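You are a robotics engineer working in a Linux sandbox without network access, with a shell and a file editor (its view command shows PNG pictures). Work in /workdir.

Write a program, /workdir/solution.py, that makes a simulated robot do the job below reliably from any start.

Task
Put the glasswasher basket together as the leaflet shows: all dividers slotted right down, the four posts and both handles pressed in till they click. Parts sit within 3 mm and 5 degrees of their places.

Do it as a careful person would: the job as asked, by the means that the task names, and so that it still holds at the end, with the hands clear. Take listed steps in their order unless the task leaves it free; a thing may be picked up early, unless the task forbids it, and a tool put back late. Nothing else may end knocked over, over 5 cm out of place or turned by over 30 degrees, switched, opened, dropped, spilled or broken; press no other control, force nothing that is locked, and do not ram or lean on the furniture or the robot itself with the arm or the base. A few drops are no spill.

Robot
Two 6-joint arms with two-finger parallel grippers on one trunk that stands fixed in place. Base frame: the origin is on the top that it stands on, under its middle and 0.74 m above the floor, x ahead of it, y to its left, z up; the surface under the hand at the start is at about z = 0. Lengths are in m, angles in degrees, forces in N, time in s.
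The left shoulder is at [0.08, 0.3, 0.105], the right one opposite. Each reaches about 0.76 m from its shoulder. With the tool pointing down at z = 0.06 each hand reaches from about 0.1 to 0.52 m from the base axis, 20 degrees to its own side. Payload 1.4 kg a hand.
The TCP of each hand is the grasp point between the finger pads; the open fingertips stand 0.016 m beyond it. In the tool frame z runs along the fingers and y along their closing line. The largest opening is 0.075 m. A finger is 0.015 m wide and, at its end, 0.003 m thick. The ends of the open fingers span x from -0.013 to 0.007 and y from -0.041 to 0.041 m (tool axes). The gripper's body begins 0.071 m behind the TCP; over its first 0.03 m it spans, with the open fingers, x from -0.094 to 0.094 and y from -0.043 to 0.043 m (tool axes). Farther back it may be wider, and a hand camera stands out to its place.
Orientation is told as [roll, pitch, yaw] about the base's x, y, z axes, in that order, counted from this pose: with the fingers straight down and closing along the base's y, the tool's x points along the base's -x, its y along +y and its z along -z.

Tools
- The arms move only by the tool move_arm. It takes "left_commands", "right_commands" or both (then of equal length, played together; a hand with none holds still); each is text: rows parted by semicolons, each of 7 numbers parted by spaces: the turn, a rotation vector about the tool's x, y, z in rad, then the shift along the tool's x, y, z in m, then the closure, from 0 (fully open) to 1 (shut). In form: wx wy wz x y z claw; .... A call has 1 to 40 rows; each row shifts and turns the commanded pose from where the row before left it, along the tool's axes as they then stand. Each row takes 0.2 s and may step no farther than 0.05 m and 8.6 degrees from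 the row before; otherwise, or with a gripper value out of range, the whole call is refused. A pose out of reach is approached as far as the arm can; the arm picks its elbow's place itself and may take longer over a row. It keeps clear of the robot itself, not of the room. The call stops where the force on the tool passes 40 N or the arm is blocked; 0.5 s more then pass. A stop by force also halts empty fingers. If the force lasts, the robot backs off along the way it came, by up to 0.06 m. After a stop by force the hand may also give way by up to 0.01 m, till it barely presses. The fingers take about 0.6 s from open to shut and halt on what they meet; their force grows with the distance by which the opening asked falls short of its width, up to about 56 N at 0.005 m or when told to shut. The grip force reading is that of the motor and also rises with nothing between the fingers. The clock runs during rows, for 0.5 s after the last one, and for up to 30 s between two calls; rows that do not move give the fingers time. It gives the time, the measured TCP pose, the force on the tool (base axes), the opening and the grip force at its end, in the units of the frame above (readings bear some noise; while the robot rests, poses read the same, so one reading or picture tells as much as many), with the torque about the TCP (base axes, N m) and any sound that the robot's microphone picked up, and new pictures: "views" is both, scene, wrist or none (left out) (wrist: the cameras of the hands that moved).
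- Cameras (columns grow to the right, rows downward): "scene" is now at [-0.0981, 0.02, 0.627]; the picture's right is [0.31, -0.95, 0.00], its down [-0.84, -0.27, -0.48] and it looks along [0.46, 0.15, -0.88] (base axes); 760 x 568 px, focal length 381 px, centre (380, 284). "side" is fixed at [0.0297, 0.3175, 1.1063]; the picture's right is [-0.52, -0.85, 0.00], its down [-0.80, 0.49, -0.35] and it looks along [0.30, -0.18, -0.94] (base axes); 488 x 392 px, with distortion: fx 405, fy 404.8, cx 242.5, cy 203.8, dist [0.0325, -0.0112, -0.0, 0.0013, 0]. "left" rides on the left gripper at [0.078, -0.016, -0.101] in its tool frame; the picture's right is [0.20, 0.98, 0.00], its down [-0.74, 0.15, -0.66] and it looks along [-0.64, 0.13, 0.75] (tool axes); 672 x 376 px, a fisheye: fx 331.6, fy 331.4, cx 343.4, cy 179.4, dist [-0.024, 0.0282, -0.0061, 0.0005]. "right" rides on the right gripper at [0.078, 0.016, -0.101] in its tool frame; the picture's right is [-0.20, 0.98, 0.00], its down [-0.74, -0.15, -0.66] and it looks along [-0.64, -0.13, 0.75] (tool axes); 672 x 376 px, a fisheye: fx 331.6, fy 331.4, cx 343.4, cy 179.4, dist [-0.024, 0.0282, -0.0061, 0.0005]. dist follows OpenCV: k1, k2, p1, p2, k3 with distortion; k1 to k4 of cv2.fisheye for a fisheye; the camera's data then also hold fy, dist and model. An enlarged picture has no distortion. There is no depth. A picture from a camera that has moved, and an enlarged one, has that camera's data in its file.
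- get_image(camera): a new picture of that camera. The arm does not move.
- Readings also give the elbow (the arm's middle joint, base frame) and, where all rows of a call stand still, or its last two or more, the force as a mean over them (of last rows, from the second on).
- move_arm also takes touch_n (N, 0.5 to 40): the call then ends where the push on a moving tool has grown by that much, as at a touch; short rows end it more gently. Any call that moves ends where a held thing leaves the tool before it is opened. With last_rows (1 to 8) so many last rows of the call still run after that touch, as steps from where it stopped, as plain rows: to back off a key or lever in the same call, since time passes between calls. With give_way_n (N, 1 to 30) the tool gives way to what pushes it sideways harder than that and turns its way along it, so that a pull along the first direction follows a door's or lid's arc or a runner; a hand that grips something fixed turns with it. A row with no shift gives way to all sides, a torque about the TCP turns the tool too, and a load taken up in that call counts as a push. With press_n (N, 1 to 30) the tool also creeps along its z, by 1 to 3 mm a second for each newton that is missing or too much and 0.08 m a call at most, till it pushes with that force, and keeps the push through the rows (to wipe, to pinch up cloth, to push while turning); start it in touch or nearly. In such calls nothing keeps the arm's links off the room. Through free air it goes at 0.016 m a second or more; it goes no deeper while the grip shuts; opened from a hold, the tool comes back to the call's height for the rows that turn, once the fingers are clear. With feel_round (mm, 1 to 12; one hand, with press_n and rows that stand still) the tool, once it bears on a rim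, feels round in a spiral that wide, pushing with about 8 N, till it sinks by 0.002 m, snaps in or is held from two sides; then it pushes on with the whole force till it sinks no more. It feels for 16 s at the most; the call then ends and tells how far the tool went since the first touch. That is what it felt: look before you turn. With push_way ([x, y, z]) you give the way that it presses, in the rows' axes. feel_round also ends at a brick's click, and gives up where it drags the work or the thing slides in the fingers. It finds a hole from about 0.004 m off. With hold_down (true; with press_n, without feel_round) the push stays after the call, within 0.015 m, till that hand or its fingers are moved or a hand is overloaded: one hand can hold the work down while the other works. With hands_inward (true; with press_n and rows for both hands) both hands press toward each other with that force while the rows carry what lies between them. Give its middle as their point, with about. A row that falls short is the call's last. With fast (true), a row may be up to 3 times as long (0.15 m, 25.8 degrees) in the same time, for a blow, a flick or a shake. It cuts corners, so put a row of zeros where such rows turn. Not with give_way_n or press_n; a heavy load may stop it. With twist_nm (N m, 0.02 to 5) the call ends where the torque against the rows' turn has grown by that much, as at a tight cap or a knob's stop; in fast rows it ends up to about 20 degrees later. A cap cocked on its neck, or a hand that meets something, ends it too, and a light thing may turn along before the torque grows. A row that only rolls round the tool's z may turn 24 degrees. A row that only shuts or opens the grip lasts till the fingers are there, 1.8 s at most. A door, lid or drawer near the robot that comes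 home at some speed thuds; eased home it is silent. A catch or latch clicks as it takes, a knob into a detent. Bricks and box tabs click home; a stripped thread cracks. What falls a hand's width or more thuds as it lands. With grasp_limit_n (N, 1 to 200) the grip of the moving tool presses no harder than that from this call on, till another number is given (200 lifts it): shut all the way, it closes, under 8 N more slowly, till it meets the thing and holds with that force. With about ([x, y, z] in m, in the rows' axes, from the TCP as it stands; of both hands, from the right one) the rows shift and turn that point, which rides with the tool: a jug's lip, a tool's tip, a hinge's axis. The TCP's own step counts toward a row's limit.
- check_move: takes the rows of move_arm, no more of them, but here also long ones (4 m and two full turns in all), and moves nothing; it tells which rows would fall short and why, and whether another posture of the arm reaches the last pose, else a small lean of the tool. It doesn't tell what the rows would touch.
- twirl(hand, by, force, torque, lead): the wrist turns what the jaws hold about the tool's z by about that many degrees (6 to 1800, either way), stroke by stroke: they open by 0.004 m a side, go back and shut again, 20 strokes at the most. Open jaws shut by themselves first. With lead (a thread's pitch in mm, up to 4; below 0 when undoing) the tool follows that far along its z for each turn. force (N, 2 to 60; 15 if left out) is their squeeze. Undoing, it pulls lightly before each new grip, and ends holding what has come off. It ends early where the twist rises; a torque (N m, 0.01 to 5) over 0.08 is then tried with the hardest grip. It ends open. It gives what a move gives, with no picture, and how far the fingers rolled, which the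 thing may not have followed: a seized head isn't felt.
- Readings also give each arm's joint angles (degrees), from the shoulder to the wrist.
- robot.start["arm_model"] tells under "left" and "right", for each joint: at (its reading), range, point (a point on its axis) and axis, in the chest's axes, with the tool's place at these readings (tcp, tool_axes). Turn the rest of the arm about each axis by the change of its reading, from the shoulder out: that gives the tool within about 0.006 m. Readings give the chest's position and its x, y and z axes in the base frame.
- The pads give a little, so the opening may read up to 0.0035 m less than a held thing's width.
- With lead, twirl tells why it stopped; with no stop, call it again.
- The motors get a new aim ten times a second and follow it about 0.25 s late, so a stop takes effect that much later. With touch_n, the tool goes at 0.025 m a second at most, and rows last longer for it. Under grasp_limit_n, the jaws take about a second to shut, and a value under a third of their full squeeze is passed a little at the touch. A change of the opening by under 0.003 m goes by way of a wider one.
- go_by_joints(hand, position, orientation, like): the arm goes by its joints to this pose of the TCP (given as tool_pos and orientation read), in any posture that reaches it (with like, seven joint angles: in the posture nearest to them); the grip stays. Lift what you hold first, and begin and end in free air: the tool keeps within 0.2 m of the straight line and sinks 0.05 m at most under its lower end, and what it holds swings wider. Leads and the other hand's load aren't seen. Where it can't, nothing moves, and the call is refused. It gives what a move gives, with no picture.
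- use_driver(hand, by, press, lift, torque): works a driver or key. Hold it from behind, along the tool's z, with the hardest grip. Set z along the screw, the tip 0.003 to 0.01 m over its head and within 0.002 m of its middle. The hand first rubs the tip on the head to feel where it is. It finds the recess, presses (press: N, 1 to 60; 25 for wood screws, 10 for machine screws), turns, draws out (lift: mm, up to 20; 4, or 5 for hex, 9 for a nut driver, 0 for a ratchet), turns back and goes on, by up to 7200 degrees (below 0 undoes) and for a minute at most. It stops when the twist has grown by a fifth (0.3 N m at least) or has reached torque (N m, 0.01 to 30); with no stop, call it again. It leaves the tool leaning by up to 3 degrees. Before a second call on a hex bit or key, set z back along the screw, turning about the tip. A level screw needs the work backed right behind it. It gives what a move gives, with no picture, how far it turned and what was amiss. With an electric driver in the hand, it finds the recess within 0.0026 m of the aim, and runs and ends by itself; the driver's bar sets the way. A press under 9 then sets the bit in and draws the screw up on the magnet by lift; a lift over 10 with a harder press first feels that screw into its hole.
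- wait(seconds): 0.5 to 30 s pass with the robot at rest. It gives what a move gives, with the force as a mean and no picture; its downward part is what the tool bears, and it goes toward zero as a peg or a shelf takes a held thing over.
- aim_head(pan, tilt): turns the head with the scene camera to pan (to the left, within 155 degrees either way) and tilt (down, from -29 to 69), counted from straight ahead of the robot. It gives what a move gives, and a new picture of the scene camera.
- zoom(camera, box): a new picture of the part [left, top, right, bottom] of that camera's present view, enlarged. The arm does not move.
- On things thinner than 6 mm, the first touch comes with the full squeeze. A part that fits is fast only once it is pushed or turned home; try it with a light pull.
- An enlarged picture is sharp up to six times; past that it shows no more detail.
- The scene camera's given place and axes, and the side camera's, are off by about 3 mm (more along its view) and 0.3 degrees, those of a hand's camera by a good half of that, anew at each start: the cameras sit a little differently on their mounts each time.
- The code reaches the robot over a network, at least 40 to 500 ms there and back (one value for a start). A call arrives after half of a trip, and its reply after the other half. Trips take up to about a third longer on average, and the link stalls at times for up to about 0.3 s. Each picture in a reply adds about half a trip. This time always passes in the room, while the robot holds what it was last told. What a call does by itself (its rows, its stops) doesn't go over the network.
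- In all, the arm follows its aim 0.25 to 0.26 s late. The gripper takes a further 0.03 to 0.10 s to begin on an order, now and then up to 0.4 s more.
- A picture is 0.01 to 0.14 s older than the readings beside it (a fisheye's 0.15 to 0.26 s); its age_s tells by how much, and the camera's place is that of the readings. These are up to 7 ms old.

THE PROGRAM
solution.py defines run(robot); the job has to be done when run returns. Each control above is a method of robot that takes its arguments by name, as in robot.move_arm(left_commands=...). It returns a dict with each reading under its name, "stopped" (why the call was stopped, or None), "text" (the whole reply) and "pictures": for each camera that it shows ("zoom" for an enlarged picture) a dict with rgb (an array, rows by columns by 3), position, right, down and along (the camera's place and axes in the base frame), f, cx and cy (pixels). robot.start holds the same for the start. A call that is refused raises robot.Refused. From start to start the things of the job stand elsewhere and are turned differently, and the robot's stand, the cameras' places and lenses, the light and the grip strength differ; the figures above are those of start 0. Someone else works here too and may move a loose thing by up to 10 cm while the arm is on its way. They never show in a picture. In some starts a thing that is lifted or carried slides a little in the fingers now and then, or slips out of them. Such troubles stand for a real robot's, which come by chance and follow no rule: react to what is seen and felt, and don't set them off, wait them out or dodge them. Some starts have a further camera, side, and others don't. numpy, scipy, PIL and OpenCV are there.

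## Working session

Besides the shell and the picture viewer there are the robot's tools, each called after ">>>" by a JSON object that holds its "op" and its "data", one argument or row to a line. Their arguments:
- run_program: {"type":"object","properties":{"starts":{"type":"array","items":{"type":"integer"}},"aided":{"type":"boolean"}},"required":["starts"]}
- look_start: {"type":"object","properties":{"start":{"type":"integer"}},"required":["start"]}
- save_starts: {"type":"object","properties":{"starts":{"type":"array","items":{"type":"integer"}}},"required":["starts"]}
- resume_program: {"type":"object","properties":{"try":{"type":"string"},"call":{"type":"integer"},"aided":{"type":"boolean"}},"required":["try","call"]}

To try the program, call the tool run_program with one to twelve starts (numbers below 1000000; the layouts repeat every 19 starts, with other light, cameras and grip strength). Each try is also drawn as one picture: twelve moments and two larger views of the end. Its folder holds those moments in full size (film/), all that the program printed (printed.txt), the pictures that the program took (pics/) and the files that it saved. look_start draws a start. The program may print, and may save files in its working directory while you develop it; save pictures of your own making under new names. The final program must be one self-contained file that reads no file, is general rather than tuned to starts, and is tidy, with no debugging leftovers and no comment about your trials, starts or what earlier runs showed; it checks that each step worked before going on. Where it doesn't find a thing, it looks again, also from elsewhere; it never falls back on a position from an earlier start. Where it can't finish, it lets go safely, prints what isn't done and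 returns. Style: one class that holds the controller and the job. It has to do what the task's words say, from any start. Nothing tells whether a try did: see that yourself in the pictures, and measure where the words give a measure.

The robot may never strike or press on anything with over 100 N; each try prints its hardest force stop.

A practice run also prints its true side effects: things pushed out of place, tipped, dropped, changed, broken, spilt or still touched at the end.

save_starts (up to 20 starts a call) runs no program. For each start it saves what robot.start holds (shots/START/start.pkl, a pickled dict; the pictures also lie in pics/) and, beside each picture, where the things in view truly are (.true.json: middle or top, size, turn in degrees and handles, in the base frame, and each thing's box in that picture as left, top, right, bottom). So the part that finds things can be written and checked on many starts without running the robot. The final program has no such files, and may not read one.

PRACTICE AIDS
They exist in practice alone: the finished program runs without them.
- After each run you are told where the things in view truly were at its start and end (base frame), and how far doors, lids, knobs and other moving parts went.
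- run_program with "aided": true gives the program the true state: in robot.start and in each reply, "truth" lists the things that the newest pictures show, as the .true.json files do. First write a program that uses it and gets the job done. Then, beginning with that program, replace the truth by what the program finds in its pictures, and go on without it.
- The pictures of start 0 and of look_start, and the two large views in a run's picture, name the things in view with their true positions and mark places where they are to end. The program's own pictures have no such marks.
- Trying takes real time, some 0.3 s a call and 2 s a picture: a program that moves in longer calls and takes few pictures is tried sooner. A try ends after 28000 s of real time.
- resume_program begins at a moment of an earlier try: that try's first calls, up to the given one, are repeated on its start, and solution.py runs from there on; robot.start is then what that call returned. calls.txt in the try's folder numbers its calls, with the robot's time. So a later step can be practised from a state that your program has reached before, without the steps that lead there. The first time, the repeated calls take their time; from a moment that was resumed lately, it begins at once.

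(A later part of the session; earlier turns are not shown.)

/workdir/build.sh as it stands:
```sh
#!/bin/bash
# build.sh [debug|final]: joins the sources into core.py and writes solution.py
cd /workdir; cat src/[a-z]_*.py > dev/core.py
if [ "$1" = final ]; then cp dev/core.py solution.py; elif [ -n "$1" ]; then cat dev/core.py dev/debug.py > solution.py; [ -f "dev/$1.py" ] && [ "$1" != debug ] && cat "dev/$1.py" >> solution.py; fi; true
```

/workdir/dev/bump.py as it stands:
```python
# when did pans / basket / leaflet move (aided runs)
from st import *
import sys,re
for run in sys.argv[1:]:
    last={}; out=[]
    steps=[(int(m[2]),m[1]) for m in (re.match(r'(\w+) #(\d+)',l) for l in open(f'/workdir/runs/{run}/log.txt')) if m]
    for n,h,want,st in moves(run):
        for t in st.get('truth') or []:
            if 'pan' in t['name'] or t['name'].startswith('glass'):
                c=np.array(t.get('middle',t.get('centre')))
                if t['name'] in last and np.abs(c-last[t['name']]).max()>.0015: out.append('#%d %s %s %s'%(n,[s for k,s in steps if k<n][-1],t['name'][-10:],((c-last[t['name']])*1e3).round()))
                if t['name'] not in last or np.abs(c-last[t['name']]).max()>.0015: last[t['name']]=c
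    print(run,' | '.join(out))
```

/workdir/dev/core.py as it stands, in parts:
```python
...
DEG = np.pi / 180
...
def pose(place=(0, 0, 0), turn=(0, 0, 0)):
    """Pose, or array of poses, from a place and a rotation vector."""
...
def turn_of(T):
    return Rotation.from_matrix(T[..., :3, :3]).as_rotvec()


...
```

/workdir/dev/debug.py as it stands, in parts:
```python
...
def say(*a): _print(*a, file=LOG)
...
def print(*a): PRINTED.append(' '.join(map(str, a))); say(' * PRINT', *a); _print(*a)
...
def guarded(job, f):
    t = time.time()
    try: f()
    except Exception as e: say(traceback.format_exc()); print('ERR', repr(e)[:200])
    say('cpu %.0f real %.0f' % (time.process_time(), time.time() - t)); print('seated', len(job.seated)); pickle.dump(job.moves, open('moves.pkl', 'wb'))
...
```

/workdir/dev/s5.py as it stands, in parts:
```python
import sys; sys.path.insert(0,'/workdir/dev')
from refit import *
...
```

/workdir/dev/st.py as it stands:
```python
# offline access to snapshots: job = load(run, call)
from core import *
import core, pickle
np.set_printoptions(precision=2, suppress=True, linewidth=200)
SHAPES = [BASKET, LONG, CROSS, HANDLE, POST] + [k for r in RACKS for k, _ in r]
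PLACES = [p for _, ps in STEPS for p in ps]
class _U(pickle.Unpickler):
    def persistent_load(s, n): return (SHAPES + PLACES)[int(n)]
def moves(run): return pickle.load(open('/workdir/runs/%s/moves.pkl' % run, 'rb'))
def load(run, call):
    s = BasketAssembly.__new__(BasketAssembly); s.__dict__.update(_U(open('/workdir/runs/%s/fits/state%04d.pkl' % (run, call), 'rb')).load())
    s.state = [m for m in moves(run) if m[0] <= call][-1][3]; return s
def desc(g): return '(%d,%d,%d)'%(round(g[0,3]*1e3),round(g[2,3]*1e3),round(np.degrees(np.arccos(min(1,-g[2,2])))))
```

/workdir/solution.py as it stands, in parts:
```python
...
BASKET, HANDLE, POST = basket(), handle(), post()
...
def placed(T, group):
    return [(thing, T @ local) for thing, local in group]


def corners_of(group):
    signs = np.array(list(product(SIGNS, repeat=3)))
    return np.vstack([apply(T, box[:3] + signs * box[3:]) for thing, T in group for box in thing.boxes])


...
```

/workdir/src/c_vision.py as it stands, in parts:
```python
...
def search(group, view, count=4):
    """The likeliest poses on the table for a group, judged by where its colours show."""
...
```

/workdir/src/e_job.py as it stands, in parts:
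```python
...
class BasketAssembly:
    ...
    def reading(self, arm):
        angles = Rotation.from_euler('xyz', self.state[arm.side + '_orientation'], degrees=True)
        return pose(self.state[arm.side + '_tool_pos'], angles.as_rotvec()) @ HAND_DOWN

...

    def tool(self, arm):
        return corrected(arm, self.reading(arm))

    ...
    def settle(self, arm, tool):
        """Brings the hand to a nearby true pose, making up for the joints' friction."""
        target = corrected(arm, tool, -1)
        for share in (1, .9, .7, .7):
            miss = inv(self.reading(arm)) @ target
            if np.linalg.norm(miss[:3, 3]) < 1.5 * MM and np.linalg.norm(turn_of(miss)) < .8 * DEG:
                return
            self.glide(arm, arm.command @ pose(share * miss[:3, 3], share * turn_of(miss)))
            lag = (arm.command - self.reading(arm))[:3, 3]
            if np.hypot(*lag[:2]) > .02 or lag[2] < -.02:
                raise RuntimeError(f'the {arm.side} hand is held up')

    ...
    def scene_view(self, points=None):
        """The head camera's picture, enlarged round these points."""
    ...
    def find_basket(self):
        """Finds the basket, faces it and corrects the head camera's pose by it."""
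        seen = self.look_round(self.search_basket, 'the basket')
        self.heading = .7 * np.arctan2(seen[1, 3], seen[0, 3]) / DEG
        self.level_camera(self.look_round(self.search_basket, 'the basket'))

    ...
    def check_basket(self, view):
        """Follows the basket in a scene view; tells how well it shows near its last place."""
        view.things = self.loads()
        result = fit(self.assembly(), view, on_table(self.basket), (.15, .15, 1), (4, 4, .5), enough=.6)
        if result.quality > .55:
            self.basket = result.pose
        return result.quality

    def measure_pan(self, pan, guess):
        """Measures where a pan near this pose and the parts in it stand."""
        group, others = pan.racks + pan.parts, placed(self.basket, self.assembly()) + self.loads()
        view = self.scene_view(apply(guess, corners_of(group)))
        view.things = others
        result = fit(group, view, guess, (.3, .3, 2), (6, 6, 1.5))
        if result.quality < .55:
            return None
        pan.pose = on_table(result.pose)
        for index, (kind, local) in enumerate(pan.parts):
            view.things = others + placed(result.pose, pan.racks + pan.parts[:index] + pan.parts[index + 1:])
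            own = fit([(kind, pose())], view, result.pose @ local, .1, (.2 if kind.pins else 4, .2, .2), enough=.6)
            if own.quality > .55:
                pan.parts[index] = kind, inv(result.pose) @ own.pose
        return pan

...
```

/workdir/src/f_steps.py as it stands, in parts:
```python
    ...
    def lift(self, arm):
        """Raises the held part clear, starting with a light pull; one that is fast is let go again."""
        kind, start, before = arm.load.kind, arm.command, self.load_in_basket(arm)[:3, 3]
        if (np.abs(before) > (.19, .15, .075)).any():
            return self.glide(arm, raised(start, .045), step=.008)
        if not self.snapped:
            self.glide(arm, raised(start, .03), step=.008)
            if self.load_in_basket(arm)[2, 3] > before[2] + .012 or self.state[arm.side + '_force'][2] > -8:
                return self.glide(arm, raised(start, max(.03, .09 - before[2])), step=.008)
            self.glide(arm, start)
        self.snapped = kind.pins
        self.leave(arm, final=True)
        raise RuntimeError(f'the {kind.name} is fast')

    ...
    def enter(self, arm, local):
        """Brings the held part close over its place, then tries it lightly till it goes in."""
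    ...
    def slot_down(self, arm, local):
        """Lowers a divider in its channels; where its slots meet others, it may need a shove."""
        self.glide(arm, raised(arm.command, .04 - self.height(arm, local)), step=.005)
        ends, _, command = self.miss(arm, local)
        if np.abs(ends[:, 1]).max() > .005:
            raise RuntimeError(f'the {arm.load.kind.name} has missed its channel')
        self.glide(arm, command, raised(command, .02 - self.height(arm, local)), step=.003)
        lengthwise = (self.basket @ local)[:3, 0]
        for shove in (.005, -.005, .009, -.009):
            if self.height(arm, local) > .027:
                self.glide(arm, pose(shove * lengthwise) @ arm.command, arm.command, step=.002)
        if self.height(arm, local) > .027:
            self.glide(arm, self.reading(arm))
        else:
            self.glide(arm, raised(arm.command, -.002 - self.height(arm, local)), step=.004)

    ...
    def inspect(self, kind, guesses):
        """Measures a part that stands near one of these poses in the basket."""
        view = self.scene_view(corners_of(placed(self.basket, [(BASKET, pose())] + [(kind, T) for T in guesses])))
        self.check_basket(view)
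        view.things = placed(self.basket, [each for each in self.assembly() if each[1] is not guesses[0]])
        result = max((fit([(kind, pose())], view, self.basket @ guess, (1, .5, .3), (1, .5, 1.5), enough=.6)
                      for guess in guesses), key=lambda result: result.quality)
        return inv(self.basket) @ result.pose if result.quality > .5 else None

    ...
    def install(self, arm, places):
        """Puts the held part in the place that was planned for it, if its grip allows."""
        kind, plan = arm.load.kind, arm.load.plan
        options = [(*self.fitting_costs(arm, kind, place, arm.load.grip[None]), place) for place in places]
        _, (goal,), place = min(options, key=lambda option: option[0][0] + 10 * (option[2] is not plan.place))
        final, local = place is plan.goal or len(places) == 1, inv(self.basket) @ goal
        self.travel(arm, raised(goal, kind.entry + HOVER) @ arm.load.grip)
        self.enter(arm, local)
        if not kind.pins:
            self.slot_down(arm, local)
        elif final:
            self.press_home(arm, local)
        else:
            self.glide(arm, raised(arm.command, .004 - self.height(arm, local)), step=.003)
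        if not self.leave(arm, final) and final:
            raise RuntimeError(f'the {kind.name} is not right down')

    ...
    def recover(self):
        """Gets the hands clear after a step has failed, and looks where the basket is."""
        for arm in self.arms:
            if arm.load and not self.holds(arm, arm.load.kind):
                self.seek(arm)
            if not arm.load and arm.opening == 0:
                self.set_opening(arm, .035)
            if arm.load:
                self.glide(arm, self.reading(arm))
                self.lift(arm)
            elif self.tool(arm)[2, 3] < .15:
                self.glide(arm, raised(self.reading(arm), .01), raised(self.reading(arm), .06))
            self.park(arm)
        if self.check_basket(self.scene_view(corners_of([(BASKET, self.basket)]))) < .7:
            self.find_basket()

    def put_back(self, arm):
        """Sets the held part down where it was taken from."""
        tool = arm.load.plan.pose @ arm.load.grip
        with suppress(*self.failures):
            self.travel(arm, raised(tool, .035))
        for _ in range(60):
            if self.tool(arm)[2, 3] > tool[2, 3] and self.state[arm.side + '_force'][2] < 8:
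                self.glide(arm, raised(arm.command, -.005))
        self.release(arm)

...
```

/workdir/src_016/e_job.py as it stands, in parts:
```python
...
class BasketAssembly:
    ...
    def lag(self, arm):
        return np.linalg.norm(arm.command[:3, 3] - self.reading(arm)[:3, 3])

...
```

```bash
cd /workdir && cat > dev/exp4.py <<'E'


# ================================================================ fake moved things
class Fake(Debug):
    def shift(s, T):
        r = s.rng; a = r.uniform(0, 2 * np.pi); d = r.uniform(.025, .1); M = pose([d * np.cos(a), d * np.sin(a), 0], r.normal() * 6 * DEG * Z)
        say('FAKE', M[:2, 3] * 1e3, turn_of(M)[2] / DEG); return T @ M
    def install(s, arm, places):
        n = len(s.seated)
        if n in s.b: s.b.remove(n); s.basket = s.shift(s.basket)
        super().install(arm, places)
    def find_pan(s, pan):
        super().find_pan(pan); n = len(s.seated)
        if n in s.p: s.p.remove(n); pan.pose = s.shift(pan.pose)
def run(robot):
    job = Fake(robot); job.rng = np.random.default_rng(int(abs(robot.start['left_tool_pos'][1]) * 1e4)); k = int(job.rng.integers(3))
    job.b = list(range(k, 12, 3)); job.p = [n for n in range((k + 1) % 3, 12, 3) if n]; guarded(job, job.run)
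E
./build.sh exp4
```

```text
(no output)
```

>>> {"op": "run_program", "data": {
  "starts": [1,3,7,9,12,15],
  "aided": true
}}

```text
start 1: the program ran to its end; ended at 987 s after 533 calls; force stops 0; side effects: none; picture: runs/023_start1/film.png
truly, at the start (base frame, m): glasswasher basket middle [0.294, -0.005, 0.036], turned -94.0 degrees; long divider middle [0.348, 0.349, 0.034], turned 3.0 degrees; long divider middle [0.35, 0.299, 0.034], turned 3.0 degrees; cross divider middle [0.289, -0.278, 0.034], turned -93.0 degrees; cross divider middle [0.287, -0.323, 0.034], turned -93.0 degrees; cross divider middle [0.284, -0.368, 0.034], turned -93.0 degrees; cross divider middle [0.282, -0.413, 0.034], turned -93.0 degrees; stacking post middle [0.472, -0.288, 0.052], turned -93.0 degrees; stacking post middle [0.469, -0.333, 0.052], turned -93.0 degrees; stacking post middle [0.467, -0.378, 0.052], turned -93.0 degrees; stacking post middle [0.465, -0.423, 0.052], turned -93.0 degrees; basket handle middle [0.259, 0.414, 0.039], turned -87.0 degrees; basket handle middle [0.429, 0.423, 0.039], turned -87.0 degrees; basket handle pan middle [0.347, 0.364, 0.012], turned -87.0 degrees; basket post pan middle [0.328, -0.348, 0.012], turned -93.0 degrees; glasswasher basket leaflet middle [0.568, -0.001, 0.133], turned -90.0 degrees
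truly, at the end (base frame, m): glasswasher basket middle [0.294, -0.005, 0.036], turned -94.0 degrees; long divider middle [0.336, -0.008, 0.036], turned -94.0 degrees; long divider middle [0.252, -0.002, 0.036], turned -94.0 degrees; cross divider middle [0.296, 0.029, 0.036], turned -94.0 degrees; cross divider middle [0.292, -0.039, 0.036], turned -94.0 degrees; cross divider middle [0.287, -0.106, 0.036], turned -94.0 degrees; cross divider middle [0.3, 0.096, 0.036], turned -94.0 degrees; stacking post middle [0.437, 0.159, 0.102], turned 8.0 degrees; stacking post middle [0.151, -0.17, 0.102], turned -62.0 degrees; stacking post middle [0.175, 0.177, 0.102], turned 71.0 degrees; stacking post middle [0.413, -0.188, 0.102], turned -94.0 degrees; basket handle middle [0.282, -0.182, 0.089], turned -94.0 degrees; basket handle middle [0.306, 0.171, 0.089], turned -94.0 degrees; basket handle pan middle [0.347, 0.363, 0.012], turned -87.0 degrees; basket post pan middle [0.328, -0.351, 0.012], turned -93.0 degrees
Trying again: the cross divider and the basket are not seen as they should be
Trying again: the camera of the right hand does not show what it should
Trying again: the cross divider and the basket are not seen as they should be
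Trying again: the camera of the left hand does not show what it should
Trying again: the post and the basket are not seen as they should be
Trying again: the camera of the right hand does not show what it should
Trying again: the post and the basket are not seen as they should be
seated 12

start 3: the program ran to its end; ended at 973 s after 512 calls; force stops 0; side effects: none; picture: runs/023_start3/film.png
truly, at the start (base frame, m): glasswasher basket middle [0.283, -0.006, 0.036], turned 171.0 degrees; long divider middle [0.355, 0.334, 0.034], turned -3.0 degrees; long divider middle [0.352, 0.284, 0.034], turned -3.0 degrees; cross divider middle [0.362, -0.273, 0.034], turned -95.0 degrees; cross divider middle [0.358, -0.318, 0.034], turned -95.0 degrees; cross divider middle [0.354, -0.363, 0.034], turned -95.0 degrees; cross divider middle [0.351, -0.408, 0.034], turned -95.0 degrees; stacking post middle [0.544, -0.288, 0.052], turned -95.0 degrees; stacking post middle [0.54, -0.333, 0.052], turned -95.0 degrees; stacking post middle [0.537, -0.378, 0.052], turned -95.0 degrees; stacking post middle [0.533, -0.422, 0.052], turned -95.0 degrees; basket handle middle [0.273, 0.408, 0.039], turned -93.0 degrees; basket handle middle [0.443, 0.4, 0.039], turned -93.0 degrees; basket handle pan middle [0.355, 0.349, 0.012], turned -93.0 degrees; basket post pan middle [0.399, -0.344, 0.012], turned -95.0 degrees; glasswasher basket leaflet middle [0.616, 0.002, 0.133], turned -92.0 degrees
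truly, at the end (base frame, m): glasswasher basket middle [0.283, -0.006, 0.036], turned 171.0 degrees; long divider middle [0.29, 0.036, 0.036], turned -9.0 degrees; long divider middle [0.276, -0.047, 0.036], turned -9.0 degrees; cross divider middle [0.25, 0.0, 0.036], turned -9.0 degrees; cross divider middle [0.182, 0.01, 0.036], turned -9.0 degrees; cross divider middle [0.383, -0.021, 0.036], turned -9.0 degrees; cross divider middle [0.317, -0.011, 0.036], turned -9.0 degrees; stacking post middle [0.434, -0.163, 0.102], turned -85.0 degrees; stacking post middle [0.131, 0.151, 0.102], turned 6.0 degrees; stacking post middle [0.475, 0.097, 0.102], turned -24.0 degrees; stacking post middle [0.091, -0.109, 0.102], turned 21.0 degrees; basket handle middle [0.458, -0.033, 0.089], turned 171.0 degrees; basket handle middle [0.108, 0.022, 0.089], turned 171.0 degrees; basket handle pan middle [0.355, 0.349, 0.012], turned -93.0 degrees; basket post pan middle [0.399, -0.345, 0.012], turned -95.0 degrees
Trying again: the cross divider and the basket are not seen as they should be
Trying again: the camera of the right hand does not show what it should
Trying again: the cross divider and the basket are not seen as they should be
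Trying again: the camera of the left hand does not show what it should
Trying again: the post and the basket are not seen as they should be
Trying again: the camera of the right hand does not show what it should
Trying again: the post and the basket are not seen as they should be
seated 12

start 7: the program ran to its end; ended at 895 s after 538 calls; force stops 0; side effects: none; picture: runs/023_start7/film.png
truly, at the start (base frame, m): glasswasher basket middle [0.346, -0.092, 0.036], turned -90.0 degrees; long divider middle [0.394, 0.245, 0.034], turned -4.0 degrees; long divider middle [0.39, 0.195, 0.034], turned -4.0 degrees; cross divider middle [0.36, -0.374, 0.034], turned -92.0 degrees; cross divider middle [0.359, -0.419, 0.034], turned -92.0 degrees; cross divider middle [0.358, -0.464, 0.034], turned -92.0 degrees; cross divider middle [0.356, -0.509, 0.034], turned -92.0 degrees; stacking post middle [0.543, -0.379, 0.052], turned -92.0 degrees; stacking post middle [0.542, -0.424, 0.052], turned -92.0 degrees; stacking post middle [0.541, -0.469, 0.052], turned -92.0 degrees; stacking post middle [0.539, -0.514, 0.052], turned -92.0 degrees; basket handle middle [0.314, 0.321, 0.039], turned -94.0 degrees; basket handle middle [0.484, 0.308, 0.039], turned -94.0 degrees; basket handle pan middle [0.395, 0.26, 0.012], turned -94.0 degrees; basket post pan middle [0.401, -0.443, 0.012], turned -92.0 degrees; blue tape gun middle [0.264, 0.595, 0.029], turned 5.0 degrees
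truly, at the end (base frame, m): glasswasher basket middle [0.346, -0.091, 0.036], turned -90.0 degrees; long divider middle [0.389, -0.091, 0.036], turned -90.0 degrees; long divider middle [0.304, -0.091, 0.036], turned -90.0 degrees; cross divider middle [0.351, -0.093, 0.073], turned -104.0 degrees; cross divider middle [0.347, -0.125, 0.036], turned -90.0 degrees; cross divider middle [0.348, 0.01, 0.036], turned -90.0 degrees; cross divider middle [0.346, -0.057, 0.036], turned -90.0 degrees; stacking post middle [0.479, 0.082, 0.102], turned 15.0 degrees; stacking post middle [0.213, -0.264, 0.102], turned -105.0 degrees; stacking post middle [0.216, 0.084, 0.102], turned 74.0 degrees; stacking post middle [0.476, -0.266, 0.102], turned -77.0 degrees; basket handle middle [0.347, 0.086, 0.089], turned -90.0 degrees; basket handle middle [0.345, -0.268, 0.089], turned -90.0 degrees; basket handle pan middle [0.395, 0.258, 0.012], turned -94.0 degrees; basket post pan middle [0.4, -0.444, 0.012], turned -91.0 degrees; blue tape gun middle [0.264, 0.595, 0.029], turned 5.0 degrees
Trying again: the cross divider and the basket are not seen as they should be
Trying again: the camera of the right hand does not show what it should
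Trying again: the camera of the left hand does not show what it should
Trying again: the right hand is held up
Trying again: the post and the basket are not seen as they should be
Trying again: the camera of the right hand does not show what it should
Trying again: the post and the basket are not seen as they should be
Not done: 1 of the cross dividers
seated 11

start 9: the program ran to its end; ended at 861 s after 502 calls; force stops 0; side effects: none; picture: runs/023_start9/film.png
truly, at the start (base frame, m): glasswasher basket middle [0.328, 0.215, 0.036], turned -87.0 degrees; long divider middle [0.353, 0.545, 0.034], turned 7.0 degrees; long divider middle [0.359, 0.495, 0.034], turned 7.0 degrees; cross divider middle [0.309, -0.063, 0.034], turned -91.0 degrees; cross divider middle [0.308, -0.108, 0.034], turned -91.0 degrees; cross divider middle [0.308, -0.153, 0.034], turned -91.0 degrees; cross divider middle [0.307, -0.198, 0.034], turned -91.0 degrees; stacking post middle [0.492, -0.065, 0.052], turned -91.0 degrees; stacking post middle [0.491, -0.11, 0.052], turned -91.0 degrees; stacking post middle [0.491, -0.155, 0.052], turned -91.0 degrees; stacking post middle [0.49, -0.2, 0.052], turned -91.0 degrees; basket handle middle [0.26, 0.605, 0.039], turned -83.0 degrees; basket handle middle [0.429, 0.624, 0.039], turned -83.0 degrees; basket post pan middle [0.351, -0.131, 0.012], turned -91.0 degrees; glasswasher basket leaflet middle [0.616, 0.209, 0.133], turned -88.0 degrees; basket handle pan middle [0.351, 0.56, 0.012], turned -83.0 degrees
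truly, at the end (base frame, m): glasswasher basket middle [0.328, 0.215, 0.036], turned -87.0 degrees; long divider middle [0.286, 0.213, 0.036], turned -87.0 degrees; long divider middle [0.371, 0.218, 0.036], turned -87.0 degrees; cross divider middle [0.33, 0.181, 0.036], turned -87.0 degrees; cross divider middle [0.327, 0.249, 0.036], turned -87.0 degrees; cross divider middle [0.323, 0.316, 0.036], turned -87.0 degrees; cross divider middle [0.334, 0.114, 0.036], turned -87.0 degrees; stacking post middle [0.187, 0.381, 0.102], turned 3.0 degrees; stacking post middle [0.449, 0.396, 0.102], turned 3.0 degrees; stacking post middle [0.207, 0.034, 0.102], turned -58.0 degrees; stacking post middle [0.469, 0.049, 0.102], turned -147.0 degrees; basket handle middle [0.318, 0.392, 0.089], turned -87.0 degrees; basket handle middle [0.338, 0.038, 0.089], turned -87.0 degrees; basket post pan middle [0.351, -0.133, 0.012], turned -90.0 degrees
Trying again: the long divider and the basket are not seen as they should be
Trying again: the camera of the left hand does not show what it should
Trying again: the cross divider and the basket are not seen as they should be
Trying again: the camera of the left hand does not show what it should
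Trying again: the handle and the basket are not seen as they should be
Trying again: the camera of the left hand does not show what it should
Trying again: the post and the basket are not seen as they should be
Trying again: the camera of the right hand does not show what it should
seated 12

start 12: the program ran to its end; ended at 863 s after 527 calls; force stops 0; side effects: none; picture: runs/023_start12/film.png
truly, at the start (base frame, m): glasswasher basket middle [0.302, -0.003, 0.036], turned -95.0 degrees; long divider middle [0.365, 0.348, 0.034], turned 0.0 degrees; long divider middle [0.365, 0.298, 0.034], turned 0.0 degrees; cross divider middle [0.33, -0.261, 0.034], turned -89.0 degrees; cross divider middle [0.331, -0.306, 0.034], turned -89.0 degrees; cross divider middle [0.331, -0.351, 0.034], turned -89.0 degrees; cross divider middle [0.332, -0.396, 0.034], turned -89.0 degrees; stacking post middle [0.513, -0.259, 0.052], turned -89.0 degrees; stacking post middle [0.514, -0.304, 0.052], turned -89.0 degrees; stacking post middle [0.514, -0.349, 0.052], turned -89.0 degrees; stacking post middle [0.515, -0.394, 0.052], turned -89.0 degrees; basket handle middle [0.28, 0.418, 0.039], turned -90.0 degrees; basket handle middle [0.45, 0.418, 0.039], turned -90.0 degrees; basket post pan middle [0.374, -0.328, 0.012], turned -89.0 degrees; basket handle pan middle [0.365, 0.363, 0.012], turned -90.0 degrees; glasswasher basket leaflet middle [0.606, 0.019, 0.133], turned -90.0 degrees
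truly, at the end (base frame, m): glasswasher basket middle [0.301, -0.004, 0.036], turned -95.0 degrees; long divider middle [0.26, 0.0, 0.036], turned -95.0 degrees; long divider middle [0.344, -0.008, 0.036], turned -95.0 degrees; cross divider middle [0.293, -0.105, 0.036], turned -95.0 degrees; cross divider middle [0.298, -0.037, 0.036], turned -95.0 degrees; cross divider middle [0.304, 0.03, 0.036], turned -95.0 degrees; cross divider middle [0.311, 0.097, 0.036], turned -95.0 degrees; stacking post middle [0.155, -0.166, 0.102], turned -65.0 degrees; stacking post middle [0.186, 0.181, 0.102], turned 10.0 degrees; stacking post middle [0.417, -0.189, 0.102], turned -96.0 degrees; stacking post middle [0.448, 0.158, 0.102], turned -18.0 degrees; basket handle middle [0.286, -0.18, 0.089], turned -95.0 degrees; basket handle middle [0.317, 0.172, 0.089], turned -95.0 degrees; basket handle pan middle [0.365, 0.361, 0.012], turned -90.0 degrees; basket post pan middle [0.373, -0.325, 0.012], turned -90.0 degrees
Trying again: the long divider and the basket are not seen as they should be
Trying again: the camera of the right hand does not show what it should
Trying again: the cross divider and the basket are not seen as they should be
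Trying again: the camera of the right hand does not show what it should
Trying again: the handle and the basket are not seen as they should be
Trying again: the fingers missed the post
Trying again: the camera of the right hand does not show what it should
Trying again: the camera of the right hand does not show what it should
Trying again: the post and the basket are not seen as they should be
Trying again: the camera of the right hand does not show what it should
seated 12

start 15: the program ran to its end; ended at 867 s after 547 calls; force stops 0; side effects: none; picture: runs/023_start15/film.png
truly, at the start (base frame, m): glasswasher basket middle [0.306, -0.01, 0.036], turned -89.0 degrees; long divider middle [0.375, 0.338, 0.034], turned -3.0 degrees; long divider middle [0.372, 0.288, 0.034], turned -3.0 degrees; cross divider middle [0.349, -0.273, 0.034], turned -93.0 degrees; cross divider middle [0.347, -0.318, 0.034], turned -93.0 degrees; cross divider middle [0.344, -0.363, 0.034], turned -93.0 degrees; cross divider middle [0.341, -0.408, 0.034], turned -93.0 degrees; stacking post middle [0.532, -0.284, 0.052], turned -93.0 degrees; stacking post middle [0.529, -0.328, 0.052], turned -93.0 degrees; stacking post middle [0.527, -0.373, 0.052], turned -93.0 degrees; stacking post middle [0.524, -0.418, 0.052], turned -93.0 degrees; basket handle middle [0.294, 0.412, 0.039], turned -93.0 degrees; basket handle middle [0.463, 0.403, 0.039], turned -93.0 degrees; basket handle pan middle [0.376, 0.353, 0.012], turned -93.0 degrees; basket post pan middle [0.388, -0.343, 0.012], turned -93.0 degrees; glasswasher basket leaflet middle [0.629, 0.002, 0.133], turned -90.0 degrees
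truly, at the end (base frame, m): glasswasher basket middle [0.305, -0.01, 0.036], turned -89.0 degrees; long divider middle [0.263, -0.011, 0.036], turned -89.0 degrees; long divider middle [0.348, -0.01, 0.036], turned -89.0 degrees; cross divider middle [0.306, -0.044, 0.036], turned -89.0 degrees; cross divider middle [0.306, 0.023, 0.036], turned -89.0 degrees; cross divider middle [0.306, -0.111, 0.036], turned -89.0 degrees; cross divider middle [0.304, 0.091, 0.036], turned -89.0 degrees; stacking post middle [0.172, 0.162, 0.102], turned 15.0 degrees; stacking post middle [0.439, -0.183, 0.102], turned -89.0 degrees; stacking post middle [0.176, -0.186, 0.102], turned -31.0 degrees; stacking post middle [0.435, 0.165, 0.102], turned -28.0 degrees; basket handle middle [0.303, 0.167, 0.089], turned -89.0 degrees; basket handle middle [0.308, -0.187, 0.089], turned -90.0 degrees; basket handle pan middle [0.375, 0.353, 0.012], turned -93.0 degrees; basket post pan middle [0.387, -0.345, 0.012], turned -93.0 degrees
Trying again: the long divider and the basket are not seen as they should be
Trying again: the camera of the right hand does not show what it should
Trying again: the cross divider and the basket are not seen as they should be
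Trying again: the camera of the right hand does not show what it should
Trying again: the handle and the basket are not seen as they should be
Trying again: the fingers missed the post
Trying again: the post and the basket are not seen as they should be
Trying again: the camera of the right hand does not show what it should
seated 12
```

```bash
cd /workdir; grep -n "FAKE\|PRINT" runs/023_start7/log.txt | cut -c1-110; n=$(grep -n "FAKE" runs/023_start7/log.txt | sed -n 3p | cut -d: -f1); sed -n "$n,+48p" runs/023_start7/log.txt | grep -v "^  hand" | cut -c1-170
```

```text
147:FAKE [ 4.7  61.18] -4.553969322335942
153: * PRINT Trying again: the cross divider and the basket are not seen as they should be
204:FAKE [54.07 -3.39] 11.986950004729952
208: * PRINT Trying again: the camera of the right hand does not show what it should
337:FAKE [ 72.74 -15.04] -5.407569776222734
377:FAKE [-72.78   7.78] -3.920798567041418
381: * PRINT Trying again: the camera of the left hand does not show what it should
559: * PRINT Trying again: the right hand is held up
580:FAKE [-50.47   6.29] -0.5857605290430707
586: * PRINT Trying again: the post and the basket are not seen as they should be
649:FAKE [84.82  1.91] -5.8958018884224925
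653: * PRINT Trying again: the camera of the right hand does not show what it should
777:FAKE [ 36.71 -43.35] -2.3958871567267286
783: * PRINT Trying again: the post and the basket are not seen as they should be
860: * PRINT Not done: 1 of the cross dividers
862: * PRINT seated 11
FAKE [ 72.74 -15.04] -5.407569776222734
install #215 right 
  #216 r t=362 n=14 p [ 353.6 -121.7  158.3] lag [ 0.8   0.69 -5.87] [-0.62  0.28 -0.22] F [0.6, -1.0, 0.8] w 0.0027 q [29. 16. 77. 78. 94. 37.]  
enter #216 right [-101.4    0.     6. ]
   fit 94 basket q=0.69 [0.69] [846] [ 0.1  0.1  5.4 -6.5 13.7 -1.1] cpu 0.26
   fit 95 cross  q=0.76 [0.8  0.87 0.6 ] [65, 62, 671] [ 1.1 -0.6 -0.1 -1.  -0.1  0.7] [-0.2  0.3  0.2  0.1 -2.1 -1. ] cpu 0.14
  #219 r t=366 n=13 p [ 349.  -124.3  130.9] lag [-0.43 -0.04  2.2 ] [ 0.71 -0.51  0.53] F [3.7, 1.1, 1.3] w 0.0027 q [29. 16. 85. 72. 93. 33.]  
   fit 96 basket q=0.68 [0.68] [803] [ 0.   0.   0.   0.1  0.3 -0.6] cpu 0.07
   fit 97 cross  q=0.66 [0.38 0.91 0.67] [65, 67, 664] [ 0.1 -0.1 -0.1  0.3 -0.1 -0. ] [ 1.1 -0.3  0.5 -1.2 -0.6  1.9] cpu 0.81
 * align [[-0.7, 2.1, 76.0], [-0.7, 1.5, 76.7]] lean 0.4
  #222 r t=371 n=12 p [ 348.9 -125.   115.9] lag [ 0.56 -0.85 -2.16] [ 0.32 -0.17  0.55] F [1.2, 1.6, 2.4] w 0.0027 q [29. 15. 89. 68. 93. 33.]  
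   fit 98 basket q=0.67 [0.67] [829] [-0.   0.   0.   0.1  0.3 -0.4] cpu 0.10
   fit 99 cross  q=0.82 [0.78 0.95 0.73] [55, 64, 623] [-0.   0.  -0.1  0.4  0.4 -1. ] [ 0.1 -0.1  0.4 -0.5 -1.2  0.2] cpu 0.09
 * align [[-0.2, 0.2, 59.9], [-0.2, -0.1, 60.6]] lean 0.6
slot_down #224 right [-101.4    0.     6. ]
  #225 r t=374 n=5 p [ 348.2 -124.8  114.8] lag [  1.27  -1.06 -21.3 ] [-0.59  1.09  0.39] F [4.1, 2.8, 13.6] w 0.0027 q [29. 14. 91. 66. 93. 32.]  
   fit 100 basket q=0.66 [0.66] [836] [-0.   0.1 -0.  -0.  -0.1 -0.4] cpu 0.07
   fit 101 cross  q=0.81 [0.8  0.92 0.71] [55, 63, 633] [-0.1  0.   0.1 -0.6 -0.6 -0.7] [-0.   0.9  0.3 -0.3 -1.3  0.6] cpu 0.09
 * align [[-0.3, 0.3, 59.6], [-0.3, 0.2, 61.0]] lean 0.5
  #228 r t=378 n=15 p [ 347.3 -126.4  107.4] lag [  2.58   0.47 -54.22] [-2.07  3.6   0.26] F [-2.9, -2.6, 28.1] w 0.0026 q [29. 11. 96. 61. 93. 32.]  
  #229 r t=380 n=6 p [ 347.8 -126.   107.4] lag [  2.09   0.05 -54.22] [-2.17  3.71  0.14] F [-2.3, -2.1, 28.4] w 0.0029 q [29. 11. 96. 61. 93. 32.]  
  #230 r t=383 n=6 p [ 349.3 -125.   108.7] lag [  0.6   -0.96 -55.51] [-2.6   4.55  0.13] F [-4.6, -3.3, 26.8] w 0.0029 q [29. 10. 96. 60. 93. 32.]  
  #231 r t=386 n=10 p [ 352.4 -124.3  107.5] lag [ -2.48  -1.68 -54.31] [-2.52  4.44 -0.05] F [-2.6, -1.4, 28.2] w 0.0024 q [29. 11. 96. 60. 93. 32.]  
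  #232 r t=389 n=10 p [ 354.1 -123.9  108.2] lag [ -4.17  -2.09 -55.01] [-3.09  5.9   0.17] F [-9.3, -4.0, 23.3] w 0.0024 q [29. 10. 97. 58. 93. 32.]  
  #233 r t=391 n=5 p [ 354.4 -124.1  114.4] lag [-0.3  0.2 -6.2] [-0.33  0.73  0.1 ] F [-1.2, -0.6, 1.9] w 0.0028 q [29.  9. 96. 59. 93. 32.]  
release #233 right
  #234 r t=392 n=0 p [ 354.5 -123.9  113.7] lag [-0.39 -0.02 -5.5 ] [-0.25  0.62  0.03] F [-0.8, -0.2, 0.5] w 0.0155 q [29.  9. 96. 59. 93. 32.]  
  #235 r t=394 n=4 p [ 353.5 -124.8  150.4] lag [ 0.63  0.87 -2.19] [-0.25  0.53  0.03] F [-2.7, -2.5, -2.6] w 0.0155 q [29. 10. 88. 67. 93. 32.]  
park #235 right
  #236 r t=399 n=18 p [ 301.  -317.5  378.6] lag [ 0.92 -1.74 -1.59] [-0.67 -0.36  0.22] F [-0.2, -1.3, 2.1] w 0.0155 q [-17. -45. 105.  41.  71.   0.]  
   fit 102 basket q=0.46 [0.46] [1362] [-0.1  0.1  0.1  0.1 -0.  -0.2] cpu 0.57
   fit 103 cross  q=0.68 [0.68] [87] [ 0.6 -0.1  0.2  0.  -0.2 -0.3] cpu 0.01
   fit 104 cross  q=0.07 [0.07] [160] [-0.1 -0.1  0.1  0.3  0.4  0.3] cpu 0.16
 * align inspect cross divider 2 [[0.0, -0.5, -0.5], [0.0, 0.2, -0.1]]
fetch #237 handle 
   fit 105 rack q=0.93 [0.93] [501] [ 0.1  0.   0.1 -0.7 -2.3 -1.7] cpu 0.04
FAKE [-72.78   7.78] -3.920798567041418
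  plan left (24,63,10) cost 16.1 [248.81 337.96   5.72] to [177.   0.  56.] RELAY cpu 0.7
  #239 l t=405 n=15 p [273.9 326.7 112.9] lag [-3.83  1.99 -2.28] [ 0.29  1.57 -0.17] F [-0.3, 0.6, 1.6] w 0.0299 q [ -7. -17. 121.  61.  85. -17.]  
   fit 106 handle q=0.36 [0.36] [520] [ 1.2  0.9  4.  -3.9  6.4  0.5] cpu 0.56
 * PRINT Trying again: the camera of the left hand does not show what it should
recover #240
  #241 l t=408 n=7 p [272.2 326.4 169.1] lag [1.7 0.3 3.8] [ 0.05  0.3  -0.1 ] F [-2.7, 0.1, -2.4] w 0.0299 q [ -7. -16. 108.  74.  85. -17.]  
park #241 left
  #242 l t=412 n=15 p [301.1 312.6 376.9] lag [0.9  1.12 3.95] [-0.58 -0.66  0.05] F [-0.5, 1.3, 1.7] w 0.0299 q [-10. -48. 109.  36.  78.  -4.]  
```

View /workdir/runs/023_start7/film.png

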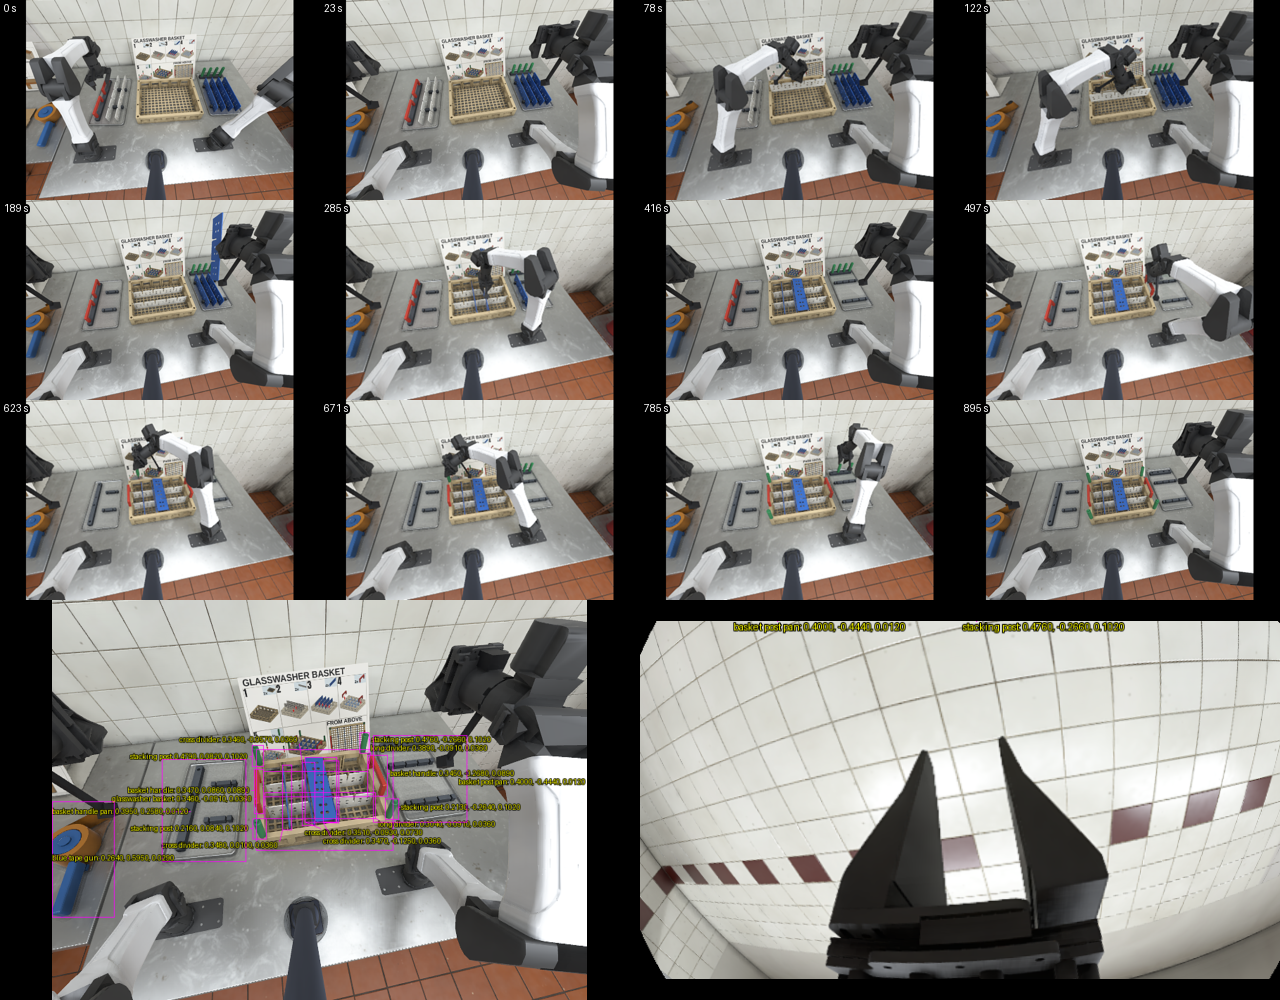

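```bash
cd /workdir && sed -n 540,560p runs/023_start7/log.txt | cut -c1-190; python3 - <<'E'
import glob,re,numpy as np
H=[];Q=[]
for f in glob.glob('/workdir/runs/02[023]*/log.txt'):
    L=open(f).readlines()
    for i,l in enumerate(L):
        if l.startswith('slot_down'):
            a=next(x for x in L[i:] if 'align' in x); H.append(max(e[2] for e in eval(re.search(r'\[\[.*\]\]',a)[0])))
        if 'inspect' in l:
            a=next(x for x in L[i::-1] if re.match(r'   fit \d+ basket',x)); Q.append(float(re.search(r'q=(\S+)',a)[1]))
print(len(H),np.sort(H)[-12:],np.sort(H)[:4]); print(len(Q),np.sort(Q)[:25])
E
```

```text
release #345 left
  #346 l t=564 n=0 p [384.2  79.7 119.8] lag [1.87 1.1  6.03] [-0.97 -0.56  0.32] F [1.2, -0.7, -0.3] w 0.0263 q [ 35.  16.  87.  57. 100.  32.]  
  #347 l t=566 n=4 p [385.4  80.4 162.9] lag [0.67 0.45 2.92] [-0.41  0.24  0.15] F [-3.0, 1.3, -2.1] w 0.0263 q [ 35.  16.  77.  66. 100.  32.]  
park #347 left
  #348 l t=571 n=17 p [302.5 319.1 379.5] lag [1.22 0.93 1.57] [ 0.65 -0.71 -0.36] F [0.6, -0.8, 2.7] w 0.0263 q [-14. -47. 108.  37.  75.  -2.]  
   fit 148 basket q=0.67 [0.67] [1479] [-0.   0.  -0.   0.   1.3 -0.1] cpu 0.10
   fit 149 handle q=0.98 [0.98] [93] [-0.2 -0.1  0.   0.2 -0.1 -0.7] cpu 0.01
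 * align inspect handle 1 [[0.2, -0.1, -0.8], [0.2, -0.0, -0.6]]
fetch #349 post 
   fit 150 rack q=0.96 [0.96] [706] [-0.1  0.   0.1 -0.5  0.3 -1.4] cpu 0.06
  plan right (0,76,60) cost 7.9 [ 538.65 -516.67    5.89] to [ 174.  -131.5   56. ]  cpu 1.6
  #351 r t=577 n=17 p [ 520.1 -515.1  134.5] lag [ 4.15 -5.77 -0.73] [-0.5  -0.42  0.45] F [-2.0, 3.2, -0.5] w 0.0362 q [-36.  22.  92.  18.  47. -27.]  
   fit 151 post q=0.89 [0.89] [452] [-0.3 -0.3  0.7  2.7  1.2  2.9] cpu 0.04
  hand [-0.75  1.03  2.35] [-5.85  0.52 -1.67]
  #353 r t=579 n=2 p [ 523.9 -521.8  120. ] lag [ 3.85 -6.36 -1.09] [-0.98 -0.89  0.24] F [-3.7, 3.5, -1.1] w 0.0362 q [-37.  25.  91.  17.  47. -29.]  
   fit 152 post q=0.90 [0.9] [440] [-0.1 -0.3 -0.   0.5  0.2  0.3] cpu 0.06
  hand [-0.79  0.72  2.37] [-5.9   0.75 -2.28]
  #355 r t=581 n=4 p [ 551.  -524.8  102. ] lag [ -2.1    0.5  -18.66] [ 0.97  2.39 -0.48] F [-0.7, -0.4, 2.7] w 0.0362 q [-35.  29.  92.   7.  48. -28.]  
  #356 r t=582 n=2 p [ 547.1 -519.5   88.2] lag [ -4.64   2.16 -20.54] [ 1.75  3.27 -0.49] F [-1.7, 0.5, 0.5] w 0.0362 q [-34.  29.  93.   7.  49. -27.]  
 * PRINT Trying again: the right hand is held up
recover #356
135 [43.1 43.2 43.3 43.3 43.4 43.5 43.8 44.8 44.8 45.2 46.6 61. ] [34.6 38.2 38.5 38.5]
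515 [0.46 0.67 0.69 0.69 0.7  0.7  0.73 0.73 0.73 0.74 0.74 0.74 0.74 0.74
 0.74 0.74 0.74 0.74 0.75 0.75 0.79 0.8  0.8  0.8  0.8 ]
```

```bash
cd /workdir && python3 - <<'E'
import sys; sys.path.insert(0,'/workdir/dev'); from ed import sub
sub('src/e_job.py',
"""            lag = (arm.command - self.reading(arm))[:3, 3]
            if np.hypot(*lag[:2]) > .02 or lag[2] < -.02:
""", """            lag = np.linalg.norm((arm.command - self.reading(arm))[:3, 3])
            if lag > (.02 if self.upward_force(arm) > 7 else .035):
""",
"""    def tool(self, arm):
""", """    def upward_force(self, arm):
        return self.state[arm.side + '_force'][2]

    def tool(self, arm):
""",
"""    def measure_pan(self, pan, guess):""", """    def basket_view(self, parts=()):
        return self.scene_view(corners_of(placed(self.basket, [(BASKET, pose()), *parts])))

    def follow_basket(self, parts=()):
        \"\"\"A view of the basket and these parts; if the basket has been moved, it is searched for.\"\"\"
        view = self.basket_view(parts)
        if self.check_basket(view) > .65:
            return view
        self.find_basket()
        return self.basket_view(parts)

    def measure_pan(self, pan, guess):""")
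sub('src/f_steps.py',
"self.state[arm.side + '_force'][2] > -8", "self.upward_force(arm) > -8",
"self.state[arm.side + '_force'][2] < 8", "self.upward_force(arm) < 8",
"""        if np.abs(ends[:, 1]).max() > .005:
            raise""", """        if np.abs(ends[:, 1]).max() > .005 or ends[:, 2].max() > .054:
            raise""",
"""        view = self.scene_view(corners_of(placed(self.basket, [(BASKET, pose())] + [(kind, T) for T in guesses])))
        self.check_basket(view)
""", """        view = self.follow_basket([(kind, T) for T in guesses])
""",
"""        if self.check_basket(self.scene_view(corners_of([(BASKET, self.basket)]))) < .7:
            self.find_basket()
""", """        self.follow_basket()
""",
"""        self.enter(arm, local)
        if not kind.pins:""", """        if self.check_basket(self.basket_view()) < .55:
            raise RuntimeError('the basket is not where it was')
        self.enter(arm, local)
        if not kind.pins:""")
E
./build.sh debug; python3 -c "import ast;ast.parse(open('solution.py').read())"; rm -rf src_017; cp -r src src_017; python3 -c "
import random; r=random.Random(5); L=list(range(19)); r.shuffle(L); print([(19*r.randrange(100,50000)+l) for l in L],L)"
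```

```text
[716551, 312369, 18227, 912347, 271771, 510129, 349922, 228609, 486820, 200636, 91476, 174689, 771336, 770742, 555801, 159657, 166570, 4115, 8520] [4, 9, 6, 5, 14, 17, 18, 1, 2, 15, 10, 3, 12, 7, 13, 0, 16, 11, 8]
```

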